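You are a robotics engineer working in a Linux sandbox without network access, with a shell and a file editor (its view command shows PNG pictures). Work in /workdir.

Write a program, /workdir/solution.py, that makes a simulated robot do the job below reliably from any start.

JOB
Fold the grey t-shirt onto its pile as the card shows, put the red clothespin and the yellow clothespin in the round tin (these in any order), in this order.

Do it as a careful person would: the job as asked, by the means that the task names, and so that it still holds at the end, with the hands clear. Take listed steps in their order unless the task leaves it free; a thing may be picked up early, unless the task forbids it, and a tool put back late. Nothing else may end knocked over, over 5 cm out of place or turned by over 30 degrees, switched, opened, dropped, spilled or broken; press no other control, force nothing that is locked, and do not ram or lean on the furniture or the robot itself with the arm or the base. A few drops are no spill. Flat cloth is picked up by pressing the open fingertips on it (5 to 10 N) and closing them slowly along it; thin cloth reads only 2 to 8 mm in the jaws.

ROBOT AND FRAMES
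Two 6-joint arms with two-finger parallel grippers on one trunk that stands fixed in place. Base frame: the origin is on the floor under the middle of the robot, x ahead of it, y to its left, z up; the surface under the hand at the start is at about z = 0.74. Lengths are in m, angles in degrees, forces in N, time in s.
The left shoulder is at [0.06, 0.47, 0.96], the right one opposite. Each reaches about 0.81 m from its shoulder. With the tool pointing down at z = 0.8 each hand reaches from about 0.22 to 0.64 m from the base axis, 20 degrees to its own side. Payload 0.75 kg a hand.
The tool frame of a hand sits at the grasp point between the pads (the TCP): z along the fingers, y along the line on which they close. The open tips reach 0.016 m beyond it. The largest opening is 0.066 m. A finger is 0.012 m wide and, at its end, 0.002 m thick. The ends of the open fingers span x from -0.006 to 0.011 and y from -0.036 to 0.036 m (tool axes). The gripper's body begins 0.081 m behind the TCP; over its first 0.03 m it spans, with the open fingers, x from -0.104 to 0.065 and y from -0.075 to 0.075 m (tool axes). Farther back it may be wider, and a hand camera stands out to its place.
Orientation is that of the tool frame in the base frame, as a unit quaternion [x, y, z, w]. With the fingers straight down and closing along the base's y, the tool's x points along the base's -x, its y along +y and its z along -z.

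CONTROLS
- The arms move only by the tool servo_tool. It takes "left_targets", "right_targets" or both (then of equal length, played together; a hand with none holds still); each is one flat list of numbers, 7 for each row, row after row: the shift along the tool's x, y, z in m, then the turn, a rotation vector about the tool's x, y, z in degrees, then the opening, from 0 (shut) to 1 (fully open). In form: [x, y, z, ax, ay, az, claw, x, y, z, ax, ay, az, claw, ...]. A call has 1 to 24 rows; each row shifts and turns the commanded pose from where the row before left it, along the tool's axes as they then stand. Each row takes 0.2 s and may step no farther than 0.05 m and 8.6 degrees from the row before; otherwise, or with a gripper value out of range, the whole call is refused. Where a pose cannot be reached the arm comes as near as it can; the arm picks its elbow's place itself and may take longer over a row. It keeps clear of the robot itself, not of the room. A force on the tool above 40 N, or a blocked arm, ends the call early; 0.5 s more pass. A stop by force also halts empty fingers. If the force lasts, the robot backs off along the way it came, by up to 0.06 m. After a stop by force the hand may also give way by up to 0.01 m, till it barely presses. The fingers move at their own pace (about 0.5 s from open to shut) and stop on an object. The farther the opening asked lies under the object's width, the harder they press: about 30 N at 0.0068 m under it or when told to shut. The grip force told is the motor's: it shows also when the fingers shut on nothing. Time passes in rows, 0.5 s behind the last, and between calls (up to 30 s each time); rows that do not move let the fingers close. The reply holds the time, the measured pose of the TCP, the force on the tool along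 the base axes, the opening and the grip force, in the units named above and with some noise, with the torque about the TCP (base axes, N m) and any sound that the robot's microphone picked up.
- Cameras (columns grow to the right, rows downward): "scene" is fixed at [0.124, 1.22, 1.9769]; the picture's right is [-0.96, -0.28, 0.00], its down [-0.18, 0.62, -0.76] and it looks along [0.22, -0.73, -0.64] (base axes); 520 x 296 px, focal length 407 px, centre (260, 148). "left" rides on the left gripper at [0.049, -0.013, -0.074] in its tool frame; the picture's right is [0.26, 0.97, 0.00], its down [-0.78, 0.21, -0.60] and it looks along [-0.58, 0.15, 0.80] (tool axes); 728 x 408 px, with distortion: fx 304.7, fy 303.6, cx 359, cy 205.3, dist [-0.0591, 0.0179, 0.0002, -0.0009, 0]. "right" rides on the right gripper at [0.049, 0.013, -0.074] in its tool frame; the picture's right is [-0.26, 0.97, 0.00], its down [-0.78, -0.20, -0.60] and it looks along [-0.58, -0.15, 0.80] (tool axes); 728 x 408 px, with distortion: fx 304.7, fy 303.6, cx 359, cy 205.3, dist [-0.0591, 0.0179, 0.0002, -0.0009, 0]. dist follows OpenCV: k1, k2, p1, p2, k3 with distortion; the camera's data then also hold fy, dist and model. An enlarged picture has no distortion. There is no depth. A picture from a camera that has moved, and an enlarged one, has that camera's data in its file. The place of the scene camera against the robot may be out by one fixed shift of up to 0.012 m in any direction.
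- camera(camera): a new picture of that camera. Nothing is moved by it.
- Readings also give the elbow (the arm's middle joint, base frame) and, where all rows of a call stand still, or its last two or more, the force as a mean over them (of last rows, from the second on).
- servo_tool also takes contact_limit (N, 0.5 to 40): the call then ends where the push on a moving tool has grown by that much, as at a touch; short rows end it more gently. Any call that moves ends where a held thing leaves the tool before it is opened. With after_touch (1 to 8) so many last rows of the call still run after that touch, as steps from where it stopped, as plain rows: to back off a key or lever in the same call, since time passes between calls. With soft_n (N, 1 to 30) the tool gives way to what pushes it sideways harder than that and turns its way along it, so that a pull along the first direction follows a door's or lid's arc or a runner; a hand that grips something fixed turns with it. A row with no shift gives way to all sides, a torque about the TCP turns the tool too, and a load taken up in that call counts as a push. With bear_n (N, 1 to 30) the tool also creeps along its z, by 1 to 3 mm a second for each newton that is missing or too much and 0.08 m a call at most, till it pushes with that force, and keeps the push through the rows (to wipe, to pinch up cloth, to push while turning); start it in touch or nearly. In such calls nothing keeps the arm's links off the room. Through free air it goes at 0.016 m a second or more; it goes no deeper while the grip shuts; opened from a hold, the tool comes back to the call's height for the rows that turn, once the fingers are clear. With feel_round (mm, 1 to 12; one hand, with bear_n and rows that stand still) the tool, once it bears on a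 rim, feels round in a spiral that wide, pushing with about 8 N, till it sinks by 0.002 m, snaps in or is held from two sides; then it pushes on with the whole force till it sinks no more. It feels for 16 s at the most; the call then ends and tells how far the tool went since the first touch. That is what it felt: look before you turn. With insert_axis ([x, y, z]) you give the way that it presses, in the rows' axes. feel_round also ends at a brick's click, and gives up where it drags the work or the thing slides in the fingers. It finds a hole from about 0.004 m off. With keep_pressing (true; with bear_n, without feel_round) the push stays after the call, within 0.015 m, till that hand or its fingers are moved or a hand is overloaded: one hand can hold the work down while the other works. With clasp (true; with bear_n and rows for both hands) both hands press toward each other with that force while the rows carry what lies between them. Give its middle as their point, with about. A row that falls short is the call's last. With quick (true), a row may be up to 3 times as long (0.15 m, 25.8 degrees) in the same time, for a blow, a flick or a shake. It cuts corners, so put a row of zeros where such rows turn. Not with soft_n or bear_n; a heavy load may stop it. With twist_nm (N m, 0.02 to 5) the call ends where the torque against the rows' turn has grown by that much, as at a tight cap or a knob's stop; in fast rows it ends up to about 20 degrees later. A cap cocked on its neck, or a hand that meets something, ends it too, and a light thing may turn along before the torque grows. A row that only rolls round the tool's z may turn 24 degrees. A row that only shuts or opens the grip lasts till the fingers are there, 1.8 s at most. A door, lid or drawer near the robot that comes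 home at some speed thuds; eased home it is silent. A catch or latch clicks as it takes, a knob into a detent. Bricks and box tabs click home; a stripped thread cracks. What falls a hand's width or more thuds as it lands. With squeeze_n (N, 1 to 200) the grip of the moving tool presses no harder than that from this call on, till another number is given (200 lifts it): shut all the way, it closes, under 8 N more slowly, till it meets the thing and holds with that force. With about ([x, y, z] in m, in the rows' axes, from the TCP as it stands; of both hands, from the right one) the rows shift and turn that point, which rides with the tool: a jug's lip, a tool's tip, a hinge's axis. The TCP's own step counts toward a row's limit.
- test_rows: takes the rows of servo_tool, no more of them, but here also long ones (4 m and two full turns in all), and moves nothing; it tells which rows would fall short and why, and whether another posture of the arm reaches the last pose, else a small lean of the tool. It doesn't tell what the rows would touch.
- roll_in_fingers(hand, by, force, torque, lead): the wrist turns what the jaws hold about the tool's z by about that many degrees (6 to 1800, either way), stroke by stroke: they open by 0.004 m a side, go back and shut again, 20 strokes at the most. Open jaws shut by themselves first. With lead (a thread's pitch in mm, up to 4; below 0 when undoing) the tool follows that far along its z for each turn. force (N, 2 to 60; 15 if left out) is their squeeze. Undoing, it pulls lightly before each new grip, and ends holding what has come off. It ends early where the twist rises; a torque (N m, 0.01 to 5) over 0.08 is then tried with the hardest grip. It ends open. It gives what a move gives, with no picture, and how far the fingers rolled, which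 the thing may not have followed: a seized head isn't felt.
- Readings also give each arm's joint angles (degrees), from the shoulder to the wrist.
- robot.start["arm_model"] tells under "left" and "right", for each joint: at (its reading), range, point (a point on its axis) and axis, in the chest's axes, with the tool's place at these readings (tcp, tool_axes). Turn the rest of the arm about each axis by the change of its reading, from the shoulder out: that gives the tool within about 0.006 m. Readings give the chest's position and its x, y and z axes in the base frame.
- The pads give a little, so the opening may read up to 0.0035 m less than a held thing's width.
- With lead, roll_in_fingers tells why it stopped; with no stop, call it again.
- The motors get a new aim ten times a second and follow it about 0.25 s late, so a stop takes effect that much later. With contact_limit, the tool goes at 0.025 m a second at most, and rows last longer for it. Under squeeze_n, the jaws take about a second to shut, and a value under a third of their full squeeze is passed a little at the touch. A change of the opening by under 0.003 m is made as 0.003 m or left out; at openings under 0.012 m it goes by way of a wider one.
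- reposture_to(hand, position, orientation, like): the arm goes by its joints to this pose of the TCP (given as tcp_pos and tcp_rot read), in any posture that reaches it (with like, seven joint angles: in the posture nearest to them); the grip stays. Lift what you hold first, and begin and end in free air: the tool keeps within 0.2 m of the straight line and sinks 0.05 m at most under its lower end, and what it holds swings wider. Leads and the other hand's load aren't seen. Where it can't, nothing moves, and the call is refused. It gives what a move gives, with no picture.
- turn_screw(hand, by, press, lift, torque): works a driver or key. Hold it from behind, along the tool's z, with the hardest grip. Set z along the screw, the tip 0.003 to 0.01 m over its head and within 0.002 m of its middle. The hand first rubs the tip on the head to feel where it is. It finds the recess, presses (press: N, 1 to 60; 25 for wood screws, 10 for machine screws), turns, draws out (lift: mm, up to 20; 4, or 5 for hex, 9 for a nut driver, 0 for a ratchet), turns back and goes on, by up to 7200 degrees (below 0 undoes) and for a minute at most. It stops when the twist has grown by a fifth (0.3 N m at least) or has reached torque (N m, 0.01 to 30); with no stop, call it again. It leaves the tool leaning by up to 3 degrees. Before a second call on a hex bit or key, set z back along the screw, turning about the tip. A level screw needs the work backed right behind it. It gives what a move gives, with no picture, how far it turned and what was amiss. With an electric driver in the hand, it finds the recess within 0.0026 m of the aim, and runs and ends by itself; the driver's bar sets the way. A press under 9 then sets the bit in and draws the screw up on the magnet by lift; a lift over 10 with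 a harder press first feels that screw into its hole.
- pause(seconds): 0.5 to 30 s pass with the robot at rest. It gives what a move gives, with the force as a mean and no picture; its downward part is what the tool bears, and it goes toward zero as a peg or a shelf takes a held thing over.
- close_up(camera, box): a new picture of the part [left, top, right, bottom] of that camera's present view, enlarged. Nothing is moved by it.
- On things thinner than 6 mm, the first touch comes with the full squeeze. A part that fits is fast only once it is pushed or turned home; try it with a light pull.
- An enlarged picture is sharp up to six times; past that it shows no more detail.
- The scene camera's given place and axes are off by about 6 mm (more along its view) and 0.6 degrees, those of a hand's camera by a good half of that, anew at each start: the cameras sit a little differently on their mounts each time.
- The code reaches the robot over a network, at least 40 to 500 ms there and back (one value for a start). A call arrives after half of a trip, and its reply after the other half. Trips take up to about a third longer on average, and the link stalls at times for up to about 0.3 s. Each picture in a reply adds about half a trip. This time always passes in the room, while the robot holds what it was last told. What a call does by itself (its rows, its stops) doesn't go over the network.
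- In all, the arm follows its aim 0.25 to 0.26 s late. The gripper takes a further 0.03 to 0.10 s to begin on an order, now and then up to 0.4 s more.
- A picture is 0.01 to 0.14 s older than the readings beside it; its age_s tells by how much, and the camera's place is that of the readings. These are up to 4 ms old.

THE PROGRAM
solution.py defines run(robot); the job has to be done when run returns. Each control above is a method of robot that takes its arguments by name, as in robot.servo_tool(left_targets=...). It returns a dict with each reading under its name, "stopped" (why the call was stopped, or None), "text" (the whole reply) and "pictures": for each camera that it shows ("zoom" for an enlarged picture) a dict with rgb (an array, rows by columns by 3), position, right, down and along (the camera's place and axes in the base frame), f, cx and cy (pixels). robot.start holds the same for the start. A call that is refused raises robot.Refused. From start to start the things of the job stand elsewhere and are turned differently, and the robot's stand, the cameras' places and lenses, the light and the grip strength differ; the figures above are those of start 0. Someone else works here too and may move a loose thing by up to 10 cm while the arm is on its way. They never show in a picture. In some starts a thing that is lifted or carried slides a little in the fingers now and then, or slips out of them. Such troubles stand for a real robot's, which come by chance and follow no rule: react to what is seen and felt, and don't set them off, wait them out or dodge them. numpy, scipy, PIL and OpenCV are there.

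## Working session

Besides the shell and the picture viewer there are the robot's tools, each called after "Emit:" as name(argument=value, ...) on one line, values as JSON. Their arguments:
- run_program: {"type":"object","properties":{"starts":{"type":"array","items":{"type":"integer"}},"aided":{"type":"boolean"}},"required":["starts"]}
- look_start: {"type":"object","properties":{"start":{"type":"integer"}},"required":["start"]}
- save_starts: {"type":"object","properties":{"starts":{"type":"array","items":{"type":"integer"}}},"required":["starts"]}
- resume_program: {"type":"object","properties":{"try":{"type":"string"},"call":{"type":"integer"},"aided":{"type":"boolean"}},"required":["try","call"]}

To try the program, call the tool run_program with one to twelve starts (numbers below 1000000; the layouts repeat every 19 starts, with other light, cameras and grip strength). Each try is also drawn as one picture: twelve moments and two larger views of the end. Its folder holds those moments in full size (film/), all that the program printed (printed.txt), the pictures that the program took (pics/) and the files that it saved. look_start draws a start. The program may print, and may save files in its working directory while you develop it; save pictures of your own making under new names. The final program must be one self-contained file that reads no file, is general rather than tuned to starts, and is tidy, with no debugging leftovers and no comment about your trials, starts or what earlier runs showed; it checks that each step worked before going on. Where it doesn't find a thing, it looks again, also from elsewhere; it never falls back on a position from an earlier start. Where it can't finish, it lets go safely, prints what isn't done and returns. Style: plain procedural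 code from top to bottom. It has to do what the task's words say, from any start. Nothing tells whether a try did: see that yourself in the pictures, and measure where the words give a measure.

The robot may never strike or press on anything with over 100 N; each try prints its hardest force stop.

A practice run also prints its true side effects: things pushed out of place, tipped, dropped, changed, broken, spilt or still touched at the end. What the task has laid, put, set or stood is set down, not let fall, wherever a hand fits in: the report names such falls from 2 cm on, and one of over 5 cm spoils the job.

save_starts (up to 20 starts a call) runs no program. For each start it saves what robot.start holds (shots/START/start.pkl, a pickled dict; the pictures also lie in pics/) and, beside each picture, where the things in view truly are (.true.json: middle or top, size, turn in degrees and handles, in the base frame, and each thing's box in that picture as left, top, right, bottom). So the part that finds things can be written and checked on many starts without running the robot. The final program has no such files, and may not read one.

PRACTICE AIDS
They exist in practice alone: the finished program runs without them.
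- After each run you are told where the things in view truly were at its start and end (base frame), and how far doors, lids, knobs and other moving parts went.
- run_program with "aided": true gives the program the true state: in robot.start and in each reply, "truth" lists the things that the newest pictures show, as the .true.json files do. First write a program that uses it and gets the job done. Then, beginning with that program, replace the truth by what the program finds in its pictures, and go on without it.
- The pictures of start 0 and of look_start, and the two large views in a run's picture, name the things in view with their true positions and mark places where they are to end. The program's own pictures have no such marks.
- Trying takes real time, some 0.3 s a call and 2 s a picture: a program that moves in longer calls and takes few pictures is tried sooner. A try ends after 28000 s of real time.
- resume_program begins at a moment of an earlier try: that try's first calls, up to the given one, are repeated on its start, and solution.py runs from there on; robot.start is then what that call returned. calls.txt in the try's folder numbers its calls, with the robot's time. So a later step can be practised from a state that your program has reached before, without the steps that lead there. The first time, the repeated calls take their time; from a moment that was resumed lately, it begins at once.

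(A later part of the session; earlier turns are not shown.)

```bash
cd /workdir; ls; wc -l src/* dev/*.py
```

```text
__pycache__
dev
pics
runs
shots
solution.py
src
start0
v
  342 src/a_core.py
  243 src/b_see.py
  193 src/c_things.py
   79 src/d_cloth.py
  176 dev/base.py
   18 dev/big.py
   29 dev/cal1.py
   36 dev/cal2.py
   46 dev/cal3.py
   63 dev/cal4.py
   22 dev/cal5.py
   31 dev/cal6.py
   26 dev/dbg.py
    8 dev/exp1.py
   83 dev/exp2.py
   44 dev/fake.py
   20 dev/fake2.py
    7 dev/fk2.py
   29 dev/fr.py
   17 dev/ld.py
   15 dev/mont.py
   32 dev/ov.py
   25 dev/ov2.py
   34 dev/ov3.py
   18 dev/ov4.py
   16 dev/pinerr.py
   19 dev/sheet.py
    6 dev/sv.py
   11 dev/t_map.py
   20 dev/t_park.py
    8 dev/t_tin.py
   11 dev/tl.py
   23 dev/vis.py
 1750 total
```

```bash
cd /workdir; cat src/a_core.py src/b_see.py
```

```text
import itertools

import cv2
import numpy as np
from scipy.spatial.transform import Rotation

HANDS = ("left", "right")
SIDE = {"left": 1, "right": -1}
SHOULDER = {"left": np.array([0.06, 0.47, 0.96]), "right": np.array([0.06, -0.47, 0.96])}
TABLE = 0.74
UP = np.array([0.0, 0.0, 1.0])

# What is known during one run: the robot, its last reply, the aims of the hands, the map.
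S = {}


# ---------------------------------------------------------------- small geometry

def vec(*values):
    return np.array(values, float)


def at(xy, z):
    return vec(xy[0], xy[1], z)


def length(v):
    return float(np.linalg.norm(v))


def unit(v):
    return np.asarray(v, float) / max(length(v), 1e-9)


def heading(v):
    return float(np.degrees(np.arctan2(v[1], v[0])))


def toward(degrees):
    return vec(np.cos(np.radians(degrees)), np.sin(np.radians(degrees)))


def across(v):
    return vec(-v[1], v[0])


def wrap(degrees, period=360):
    return (degrees + period / 2) % period - period / 2


def spin(axis, degrees):
    """Rotation about the x, y or z axis (0, 1, 2)."""
    c, s = np.cos(np.radians(degrees)), np.sin(np.radians(degrees))
    j, k = (axis + 1) % 3, (axis + 2) % 3
    R = np.eye(3)
    R[j, j], R[j, k], R[k, j], R[k, k] = c, -s, s, c
    return R


def tipped(R, degrees, azimuth):
    """R with a downward tool leaned so that its fingers point more toward the azimuth."""
    return spin(2, azimuth) @ spin(1, -degrees) @ spin(2, -azimuth) @ R


def tool(closing, lean=0.0, azimuth=0.0):
    """Tool pointing down, closing along the given heading, then leaned toward the azimuth."""
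    return tipped(spin(2, closing - 90) @ np.diag([-1.0, 1.0, -1.0]), lean, azimuth)


def turn_between(R1, R2):
    return Rotation.from_matrix(R1.T @ R2).as_rotvec(degrees=True)


# ---------------------------------------------------------------- the arms

UPPER_ARM, FOREARM, HAND = vec(0.06, 0.0, 0.3), 0.3, 0.2
FLANGE = np.array([[0.0, 0.0, 1.0], [0.0, 1.0, 0.0], [-1.0, 0.0, 0.0]])
MIRROR = vec(-1, 1, 1, -1, 1, -1)
LOWEST_JOINTS = vec(-150, -85, 22, -110, 8, -170)
HIGHEST_JOINTS = vec(150, 68.5, 165, 110, 123, 170)


def chain(hand, q):
    """Elbow, wrist, TCP and tool axes for waist, shoulder, elbow, roll, pitch and roll angles."""
    R = spin(2, q[0])
    elbow = SHOULDER[hand] + R @ spin(1, q[1]) @ UPPER_ARM
    R = R @ spin(1, q[1] + q[2] - 90)
    wrist = elbow + FOREARM * R[:, 0]
    R = R @ spin(0, q[3]) @ spin(1, q[4])
    return elbow, wrist, wrist + HAND * R[:, 0], R @ spin(0, q[5]) @ FLANGE


def pose_of(hand, q):
    return chain(hand, q)[2:]


def joints_for(hand, p, R):
    """Joint angles of the elbow-up posture for a pose, or None beyond the arm's length."""
    w = p - HAND * R[:, 2] - SHOULDER[hand]
    d, a, b = length(w), length(UPPER_ARM), FOREARM
    if not 0.02 < d < a + b - 1e-4:
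        return None
    crank = np.arctan2(UPPER_ARM[0], UPPER_ARM[2])
    shoulder = np.arctan2(length(w[:2]), w[2]) - np.arccos((a * a + d * d - b * b) / (2 * a * d)) - crank
    elbow = np.pi - np.arccos((a * a + b * b - d * d) / (2 * a * b)) + crank
    M = (spin(2, heading(w)) @ spin(1, np.degrees(shoulder + elbow) - 90)).T @ R @ FLANGE.T
    return np.degrees([np.arctan2(w[1], w[0]), shoulder, elbow, np.arctan2(M[1, 0], -M[2, 0]),
                       np.arccos(np.clip(M[0, 0], -1, 1)), np.arctan2(M[0, 1], M[0, 2])])


def read_joints(hand, reply):
    q = np.delete(reply[hand + "_joint angles"], 2)
    return q * MIRROR if hand == "left" else q


def reaches(hand, p, R):
    q = joints_for(hand, p, R)
    if q is None:
        return False
    q = q - S["errors"][hand][:6]
    return bool(np.all(q >= LOWEST_JOINTS) and np.all(q <= HIGHEST_JOINTS))


def bearing(hand, p):
    return heading(np.asarray(p[:2]) - SHOULDER[hand][:2])


def within_reach(hand, p, R):
    """The pose itself, or else with the least outward lean, or else drawn in toward the shoulder."""
    inward = unit(SHOULDER[hand] + 0.1 * UP - p)
    for short in np.arange(0, 0.3, 0.004):
        for lean in range(0, 100, 1 if short == 0 else 3):
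            pose = p + short * inward, tipped(R, lean, bearing(hand, p))
            if pose[0][2] + (0.07 if pose[1][2, 2] > -0.62 else 1) < TABLE + 0.14:
                break
            if reaches(hand, *pose):
                return pose
    return None


def where(hand):
    """The true pose of the TCP: the readings, corrected by the calibration."""
    reply = S["reply"]
    read = np.array(reply[hand + "_tcp_pos"]), Rotation.from_quat(reply[hand + "_tcp_rot"]).as_matrix()
    q = read_joints(hand, reply)
    (p0, R0), (p1, R1) = pose_of(hand, q), pose_of(hand, q + S["errors"][hand][:6])
    return read[0] + p1 - p0, R1 @ R0.T @ read[1]


def fingertips(p, R):
    return p + R @ vec(0.0025, 0, 0.016)


def tcp_for(tips, R):
    return tips - R @ vec(0.0025, 0, 0.016)


def call(name, **arguments):
    reply = getattr(S["robot"], name)(**arguments)
    if "left_tcp_pos" in reply:
        S["reply"] = reply
    return reply


def take_stock(hand):
    """Go on from where the hand is measured to be."""
    reply = S["reply"]
    S["sent"][hand] = np.array(reply[hand + "_tcp_pos"]), Rotation.from_quat(reply[hand + "_tcp_rot"]).as_matrix()
    S["aim"][hand] = (*where(hand), S["aim"][hand][2])


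def turning(hand, start, end, count):
    """The tool's axes between two poses: a small turn is made directly, a large one as the joints go."""
    q0, q1 = joints_for(hand, *start[:2]), joints_for(hand, *end[:2])
    turn, shares = turn_between(start[1], end[1]), np.linspace(0, 1, count + 1)
    if q0 is None or q1 is None or (length(turn) < 45 and np.abs(q1 - q0).max() < 150):
        return start[1] @ Rotation.from_rotvec(np.outer(shares, turn), degrees=True).as_matrix()
    return [pose_of(hand, q0 + f * (q1 - q0))[1] for f in shares]


def plan_leg(hand, start, end, count):
    """Poses along a straight line."""
    poses = []
    for f, R in zip(np.arange(1, count + 1) / count, turning(hand, start, end, count)[1:]):
        pose = within_reach(hand, start[0] + f * (end[0] - start[0]), R) or (poses[-1] if poses else start)[:2]
        poses.append((*pose, start[2] + f * (end[2] - start[2])))
    return poses


def as_sent(hand, pose):
    q = joints_for(hand, *pose[:2])
    return pose[:2] if q is None else pose_of(hand, q - S["errors"][hand][:6])


def move(*way, **options):
    """Move through waypoints {hand: (position, axes, opening)}; None keeps a value.

    A waypoint may also give "rows" (at least so many) or "step" (m per row at most).
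    Returns False if the robot ended the move early.
    """
    hands = [h for h in HANDS if any(h in w for w in way)]
    aim, sent = dict(S["aim"]), dict(S["sent"])
    rows = []
    for w in way:
        ends, count = {}, w.get("rows", 1)
        for h in hands:
            p, R, grip = [old if new is None else new for old, new in zip(aim[h], w.get(h, (None,) * 3))]
            ends[h] = (*(within_reach(h, p, R) or aim[h][:2]), grip)
            axes = turning(h, aim[h], ends[h], 6)
            count = max(count, length(ends[h][0] - aim[h][0]) / w.get("step", 0.046),
                        6 * max(length(turn_between(a, b)) for a, b in zip(axes, axes[1:])) / 8.2)
        for poses in zip(*[plan_leg(h, aim[h], ends[h], int(np.ceil(count - 1e-6))) for h in hands]):
            goal = {h: as_sent(h, pose) for h, pose in zip(hands, poses)}
            shift = {h: goal[h][0] - sent[h][0] for h in hands}
            turn = {h: turn_between(sent[h][1], goal[h][1]) for h in hands}
            parts = int(max(max(length(shift[h]) / 0.0495, length(turn[h]) / 8.55) for h in hands)) + 1
            for _ in range(parts):
                row = {}
                for h, pose in zip(hands, poses):
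                    p, R = sent[h]
                    sent[h] = p + shift[h] / parts, R @ Rotation.from_rotvec(turn[h] / parts, degrees=True).as_matrix()
                    row[h] = [*(R.T @ shift[h] / parts), *(turn[h] / parts), np.clip(pose[2], 0, 1)], sent[h], pose
                rows.append(row)
        aim.update(ends)
    for batch in np.array_split(rows, -(-len(rows) // 24)):
        targets = {h + "_targets": [float(v) for row in batch for v in row[h][0]] for h in hands}
        reply = call("servo_tool", **targets, **options)
        for h in hands:
            _, S["sent"][h], S["aim"][h] = batch[-1][h]
        if reply["stopped"] or "out of reach" in reply["text"]:
            for h in hands:
                take_stock(h)
            return False
    return True


def lag(hand):
    """How far the hand has come to rest short of its aim."""
    return S["aim"][hand][0] - where(hand)[0]


def posture(hand, q, grip=1.0):
    """Waypoint for joint angles that are given for the left arm."""
    return (*pose_of(hand, vec(*q) * (1 if hand == "left" else MIRROR)), grip)


# ---------------------------------------------------------------- cameras

# The open fingers in a picture of the left hand's camera; the right one sees them mirrored.
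FINGERS = ([(0, 85), (290, 80), (292, 140), (157, 408), (0, 408)],
           [(425, 175), (450, 130), (660, 226), (728, 236), (728, 408), (460, 408)])
# Likely size of each error: six joint offsets (degrees), the camera's turn (degrees) and shift (m).
ERROR_SIZE = vec(1.5, 1.0, 1.0, 3, 3, 3, 0.3, 0.3, 0.3, 0.0025, 0.0025, 0.0025)


def photograph(hand):
    picture = call("camera", camera=hand)["pictures"][hand]
    clear = np.zeros(picture["rgb"].shape[:2], np.uint8)
    clear[3:-3, 3:-3] = 1
    cv2.fillPoly(clear, [np.array(finger) for finger in FINGERS], 0)
    return {"hand": hand, "picture": picture, "joints": read_joints(hand, S["reply"]),
            "clear": clear if hand == "left" else clear[:, ::-1].copy()}


def camera_pose(view, errors):
    """True place and axes (as columns: right, down, along) of the camera that took a view."""
    picture, hand, q = view["picture"], view["hand"], view["joints"]
    (p0, R0), (p1, R1) = pose_of(hand, q), pose_of(hand, q + errors[:6])
    axes = R1 @ R0.T @ np.array([picture["right"], picture["down"], picture["along"]]).T
    axes = axes @ spin(0, errors[6]) @ spin(1, errors[7]) @ spin(2, errors[8])
    return p1 + R1 @ R0.T @ (np.array(picture["position"]) - p0) + axes @ errors[9:12], axes


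def pixels_of(view, points):
    """Where points of the base frame show in a view, and the camera's place."""
    picture = view["picture"]
    place, axes = camera_pose(view, S["errors"][view["hand"]])
    d = (points - place) @ axes
    x, y = np.moveaxis(d[..., :2] / np.maximum(d[..., 2:], 1e-3), -1, 0)
    r2 = np.minimum(x * x + y * y, 3.0)
    k1, k2, p1, p2, k3 = picture["dist"]
    gain = 1 + r2 * (k1 + r2 * (k2 + r2 * k3))
    u = picture["cx"] + picture["f"] * (x * gain + 2 * p1 * x * y + p2 * (r2 + 2 * x * x))
    v = picture["cy"] + picture["fy"] * (y * gain + 2 * p2 * x * y + p1 * (r2 + 2 * y * y))
    return np.where((r2 < 3.0)[..., None], np.stack([u, v], -1) - 0.5, -1e4).astype(np.float32), place


def features(view):
    """Rays (in the camera's axes) and descriptors of the distinctive spots of a view."""
    picture = view["picture"]
    grey = cv2.cvtColor(picture["rgb"], cv2.COLOR_RGB2GRAY)
    spots, marks = cv2.SIFT_create(1200, contrastThreshold=0.015).detectAndCompute(grey, view["clear"])
    if len(spots) < 3:
        return np.zeros((3, 3)), np.zeros((3, 128), np.float32)
    K = np.array([[picture["f"], 0, picture["cx"]], [0, picture["fy"], picture["cy"]], [0, 0, 1]])
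    flat = cv2.undistortPoints(np.array([[s.pt] for s in spots]) + 0.25, K, vec(*picture["dist"]))[:, 0]
    rays = np.c_[flat, np.ones(len(flat))]
    return rays / np.linalg.norm(rays, axis=1)[:, None], np.sqrt(marks / marks.sum(1, keepdims=True))


def calibrate(views):
    """Find the joint and camera errors for which the rays to the same spots meet. Returns how many do."""
    found = [features(view) for view in views]
    pairs = []
    for i, j in itertools.combinations(range(len(views)), 2):
        alike = found[i][1] @ found[j][1].T
        best = alike.argmax(1)
        second, first = np.sqrt(np.maximum(2 - 2 * np.sort(alike, 1)[:, -2:], 0)).T
        for n in np.flatnonzero((first < 0.75 * second) & (alike.argmax(0)[best] == np.arange(len(best)))):
            pairs.append([i, j, *found[i][0][n], *found[j][0][best[n]]])
    if len(pairs) < 50:
        return 0
    pairs = np.array(pairs)
    i, j = pairs[:, :2].astype(int).T

    def misses(x):
        errors = dict(zip(HANDS, x.reshape(2, -1) * ERROR_SIZE))
        places, axes = map(np.array, zip(*[camera_pose(view, errors[view["hand"]]) for view in views]))
        a, b = np.einsum("nij,nj->ni", axes[i], pairs[:, 2:5]), np.einsum("nij,nj->ni", axes[j], pairs[:, 5:8])
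        base = places[j] - places[i]
        spread = (np.cross(a, base) ** 2).sum(1) + (np.cross(b, base) ** 2).sum(1)
        return views[0]["picture"]["f"] * (np.cross(a, b) * base).sum(1) / np.sqrt(spread + 1e-12)

    x = np.zeros(2 * len(ERROR_SIZE))
    for scale in (25, 20, 15, 12, 8, 6, 4, 3, 2, 1.5, 1, 1, 0.8, 0.8, 0.8):
        miss = misses(x)
        slope = np.array([misses(x + 1e-4 * e) - miss for e in np.eye(len(x))]).T / 1e-4
        weight = 1 / (scale * (1 + (miss / scale) ** 2)) ** 2
        x -= np.linalg.solve(slope.T @ (slope * weight[:, None]) + np.eye(len(x)), slope.T @ (weight * miss) + x)
    S["errors"] = dict(zip(HANDS, x.reshape(2, -1) * ERROR_SIZE))
    for hand in HANDS:
        q = joints_for(hand, *S["sent"][hand])
        S["aim"][hand] = (*pose_of(hand, q + S["errors"][hand][:6]), S["aim"][hand][2])
    return int(np.sum(np.abs(misses(x)) < 1.5))


def begin(robot):
    S.clear()
    S.update(robot=robot, reply=robot.start, sent={}, aim={h: (None, None, 1.0) for h in HANDS},
             errors={h: np.zeros(len(ERROR_SIZE)) for h in HANDS})
    for hand in HANDS:
        take_stock(hand)
# ---------------------------------------------------------------- looking at the table

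# Postures of the left arm (the right one mirrors them) for the first look round.
SURVEY = [(-42, 27, 73, 0, 82, 0), (-40, 15, 85, 10, 70, 40), (-40, -1, 66, 24, 112, 39),
          (-36, -24, 74, -24, 112, -29), (-30, 0, 100, -35, 75, -60), (-15, 6, 43, -55, 107, -100),
          (20, -22, 60, -25, 110, -90), (0, -17, 31, 0, 98, -160), (-32, 1, 33, -9, 90, -160),
          (-28, -4, 42, -48, 112, -101)]
OVERVIEW = SURVEY[-1]
TIN_RADIUS, TIN_RIM = 0.055, TABLE + 0.05
PINS = ("red", "yellow")
SIZE = {"tin": TIN_RADIUS, "red": 0.037, "yellow": 0.037}
# Charts are top views: rows run along x, columns along y.
CELL = 0.002
CORNER = vec(0.1, -0.9)
GRID = np.stack(np.meshgrid(np.arange(0.1, 0.9, CELL), np.arange(-0.9, 0.64, CELL), indexing="ij"), -1)


def cell_of(xy):
    """Column and row of points, as OpenCV wants them."""
    return np.round((np.asarray(xy)[..., :2] - CORNER) / CELL).astype(np.int32)[..., ::-1]


def disc(radius):
    size = 2 * int(round(radius / CELL)) + 1
    return cv2.getStructuringElement(cv2.MORPH_ELLIPSE, (size, size))


def grown(mask, margin):
    """The mask widened by a margin, or narrowed by a negative one."""
    change = cv2.dilate if margin > 0 else cv2.erode
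    return change(mask.astype(np.uint8), disc(abs(margin))) > 0


def blobs(mask):
    """The connected parts of a mask, largest first."""
    count, labels, stats, _ = cv2.connectedComponentsWithStats(mask.astype(np.uint8))
    return [labels == n for n in sorted(range(1, count), key=lambda n: -stats[n, 4])[:12]]


def area(mask):
    return mask.sum() * CELL * CELL


def filled(mask):
    outlines, _ = cv2.findContours(mask.astype(np.uint8), cv2.RETR_EXTERNAL, cv2.CHAIN_APPROX_NONE)
    return cv2.drawContours(np.zeros(mask.shape, np.uint8), outlines, -1, 1, -1) > 0


def outline(mask):
    outlines, _ = cv2.findContours(mask.astype(np.uint8), cv2.RETR_EXTERNAL, cv2.CHAIN_APPROX_NONE)
    return CORNER + CELL * max(outlines, key=len)[:, 0, ::-1]


def patch(corners):
    return cv2.fillPoly(np.zeros(GRID.shape[:2], np.uint8), [cell_of(corners)], 1) > 0


def spot_of(xy, radius):
    return np.linalg.norm(GRID - xy, axis=2) < radius


def clearance(mask):
    """For each spot, how far it is from the mask."""
    return CELL * cv2.distanceTransform((~mask).astype(np.uint8), cv2.DIST_L2, 5)


def value_at(image, xy):
    column, row = np.moveaxis(cell_of(xy), -1, 0)
    return image[row.clip(0, image.shape[0] - 1), column.clip(0, image.shape[1] - 1)]


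def chart(view, z):
    """A view laid onto the level z: its colours against the wood's, what it covers, how steeply."""
    points = np.dstack([GRID, np.full(GRID.shape[:2], z)])
    pixels, place = pixels_of(view, points)
    rgb = cv2.GaussianBlur(view["picture"]["rgb"].astype(np.float32), (0, 0), 0.6) + 3
    rgb = cv2.remap(rgb, pixels, None, cv2.INTER_LINEAR, borderValue=(3, 3, 3))
    seen = cv2.remap(view["clear"], pixels, None, cv2.INTER_NEAREST) > 0
    slant = np.linalg.norm(GRID - place[:2], axis=2) / (place[2] - z)
    if "wood" not in view:
        warm = seen & (rgb[..., 0] > 1.3 * rgb[..., 2]) & (rgb[..., 0] > 90) & S.get("table", GRID[..., 0] > 0.25)
        view["wood"] = np.median(rgb[warm], axis=0) if warm.sum() > 500 else vec(180, 150, 106)
    red, green, blue = np.moveaxis(np.log(rgb / view["wood"]), -1, 0)
    return {"seen": seen & (slant < 2.2), "slant": slant, "rgb": rgb, "light": green, "warm": red - blue,
            "yellow": (green - blue > 0.42) & (red - green < 0.17) & (green > -1.0),
            "red": (red - green > 0.45) & (red > -1.4)}


def merged(charts):
    """Each spot as the steepest view of it shows it."""
    best = np.argmin([np.where(c["seen"], c["slant"], 9) for c in charts], axis=0)
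    rows, columns = np.indices(best.shape)
    return {key: np.array([c[key] for c in charts])[best, rows, columns] for key in charts[0]}


def is_wood(c):
    return c["seen"] & (c["warm"] > -0.27) & (c["light"] > -1.0) & ~c["yellow"] & ~c["red"]


def views_from(q, hands=HANDS):
    move({h: posture(h, q) for h in hands}, {"rows": 2})
    return [photograph(h) for h in hands]


def look(hands=HANDS):
    return views_from(OVERVIEW, hands)


def watching(hand, xy, distance):
    """Waypoint from which the hand's camera sees a place on the table as steeply as it can."""
    azimuth = bearing(hand, xy)
    for lean in range(-10, 70, 4):
        R = tool(azimuth + 90, lean, azimuth)
        p = at(xy, TABLE) - R @ (distance * vec(-0.34, 0, 0.94) + vec(0.049, 0, -0.074))
        if reaches(hand, p, R):
            break
    return p, R, 0.6


def look_at(hand, xy, distance):
    p, R, grip = watching(hand, xy, distance)
    move({hand: (p, R, grip)}, {"rows": 2})
    return [photograph(hand)]


def wood_share(views, z):
    """For each spot of the level z, the share of the views in which it shows wood (-1 if unseen)."""
    charts = [chart(view, z) for view in views]
    seen = np.sum([c["seen"] for c in charts], axis=0)
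    return np.where(seen > 0, np.sum([is_wood(c) for c in charts], axis=0) / np.maximum(seen, 1), -1)


def find_pin(views, colour):
    """Middle and heading of a clothespin that lies on the table, from the steepest view of it."""
    found, free = [], grown(S["table"], 0.02) & ~grown(S["pile"]["mask"], 0.016)
    for view in views:
        c = chart(view, TABLE + 0.007)
        for blob in blobs(grown(grown(c[colour] & c["seen"] & free, 0.004), -0.004)):
            points = GRID[blob]
            if len(points) < 50:
                break
            along = np.linalg.svd(points - points.mean(0), full_matrices=False)[2]
            low, high = (points @ along.T).min(0), (points @ along.T).max(0)
            ring = grown(blob, 0.016) & ~grown(blob, 0.008)
            if 0.055 < high[0] - low[0] < 0.09 and high[1] - low[1] < 0.035 and c["seen"][ring].all() \
                    and is_wood(c)[ring].mean() > 0.5:
                found.append((c["slant"][blob].mean(), (low + high) / 2 @ along, heading(along[0])))
    return min(found, key=lambda f: f[0])[1:] if found else None


def find_tin(views):
    """Middle of the tin: at the height of its rim it is a disc of metal with wood all round."""
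    share = wood_share(views, TIN_RIM)
    metal, wood = ((share >= 0) & (share < 0.4)).astype(np.float32), (share > 0.4).astype(np.float32)
    steps = np.arange(-36, 37) * CELL
    radius = np.hypot(*np.meshgrid(steps, steps))

    def mean_over(image, inner, outer):
        ring = ((radius >= inner) & (radius <= outer)).astype(np.float32)
        return cv2.filter2D(image.astype(np.float32), -1, ring / ring.sum())

    score = (mean_over(metal, 0, 0.04) + mean_over(metal, 0.04, TIN_RADIUS - 0.002)
             + mean_over(wood, TIN_RADIUS + 0.002, 0.07)) * (S["table"] & ~S["tall"] & ~S["pile"]["mask"])
    return GRID[score > score.max() - 0.01].mean(0) if score.max() > 2.6 else None


def find_thing(views, name):
    """Middle and heading of the tin or a clothespin, or None."""
    if name in PINS:
        return find_pin(views, name)
    middle = find_tin(views)
    return None if middle is None else (middle, 0.0)


def find_pile(views):
    """Footprint of the pile and the way its collars point; the print lies at the end away from them."""
    share = wood_share(views, TABLE + 0.03)
    c = merged([chart(view, TABLE + 0.035) for view in views])
    solid = (((share >= 0) & (share < 0.35) & (c["light"] < -0.2)) | grown(c["yellow"], 0.004)) & S["table"]
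    solid = filled(grown(grown(solid, 0.004), -0.004))
    best = None
    for core in blobs(grown(solid, -0.04)):
        blob = grown(core, 0.056) & solid
        _, size, angle = cv2.minAreaRect(GRID[blob].astype(np.float32))
        mark = blob & c["yellow"]
        square = area(blob) / (size[0] * size[1])
        if 0.03 < area(blob) < 0.08 and area(mark) > 0.002 and (best is None or square > best[0]):
            middle = GRID[blob].mean(0)
            rough = heading(middle - GRID[mark].mean(0))
            best = square, {"mask": blob, "middle": middle, "collar": toward(rough + wrap(angle - rough, 90))}
    return best[1] if best and best[0] > 0.8 else None


def map_table(views):
    """Note the table's edges and what stands on it for good. Returns False if the pile isn't found."""
    share = wood_share(views, TABLE)
    top = blobs(grown(share > 0.85, -0.012))[0]
    x, y = GRID[..., 0], GRID[..., 1]
    S["near"] = np.percentile(np.where(top, x, 9).min(0)[top.any(0)], 30) - 0.012
    S["left"] = np.percentile(np.where(top, y, -9).max(1)[top.any(1)], 60) + 0.012
    S["right"] = np.percentile(np.where(top, y, 9).min(1)[top.any(1)], 25) - 0.012
    S["table"] = (x > S["near"]) & (y < S["left"]) & (y > S["right"])
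    S["pile"] = find_pile(views)
    if S["pile"] is None:
        return False
    c = merged([chart(view, TABLE) for view in views])
    solid = S["table"] & (share >= 0) & (share < 0.3) & ~c["yellow"] & ~c["red"]
    white = grown(grown(solid & (c["light"] > -0.15), 0.008), -0.02)
    S["tall"] = np.any([grown(blob, 0.02) for blob in blobs(white) if GRID[blob][:, 0].max() > 0.7] + [x > 9], axis=0)
    # The middle of the place where the shirt is folded, with its collar to the left.
    S["spot"] = vec(max(0.37, S["near"] + 0.112), min(0.04, S["left"] - 0.25))
    return True


def find_shirt(views, z=TABLE + 0.004):
    """Mask of the shirt that is being worked on, and of its print; None if it isn't seen."""
    c = merged([chart(view, z) for view in views])
    free = S["table"] & ~S["tall"] & ~grown(S["pile"]["mask"], 0.012)
    for name, (middle, _) in S["things"].items():
        free &= ~spot_of(middle, SIZE[name] + 0.012)
    cloth = c["seen"] & free & (((c["warm"] < -0.27) & (c["light"] < 0.1)) | c["yellow"])
    parts = blobs(grown(grown(filled(grown(grown(cloth, 0.004), -0.004)), -0.006), 0.006))
    if not parts or area(parts[0]) < 0.008:
        return None
    return {"mask": parts[0], "print": grown(parts[0], -0.006) & c["yellow"], "chart": c}


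def survey():
    """Look all round, calibrate arms and cameras, and find everything. Returns what is missing."""
    views = []
    for postures in (SURVEY, SURVEY[-2::-1]):
        views += [view for q in postures for view in views_from(q)]
        calibrate(views[-2 * len(SURVEY):])
        missing = ["pile"]
        if map_table(views):
            found = {name: find_thing(views[4:], name) for name in SIZE}
            S["things"] = {name: place for name, place in found.items() if place is not None}
            heap = find_shirt(views[-4:])
            S["heap"] = heap and heap["mask"]
            missing = [name for name in SIZE if found[name] is None] + ["shirt"] * (heap is None)
        if not missing:
            break
    return missing
```

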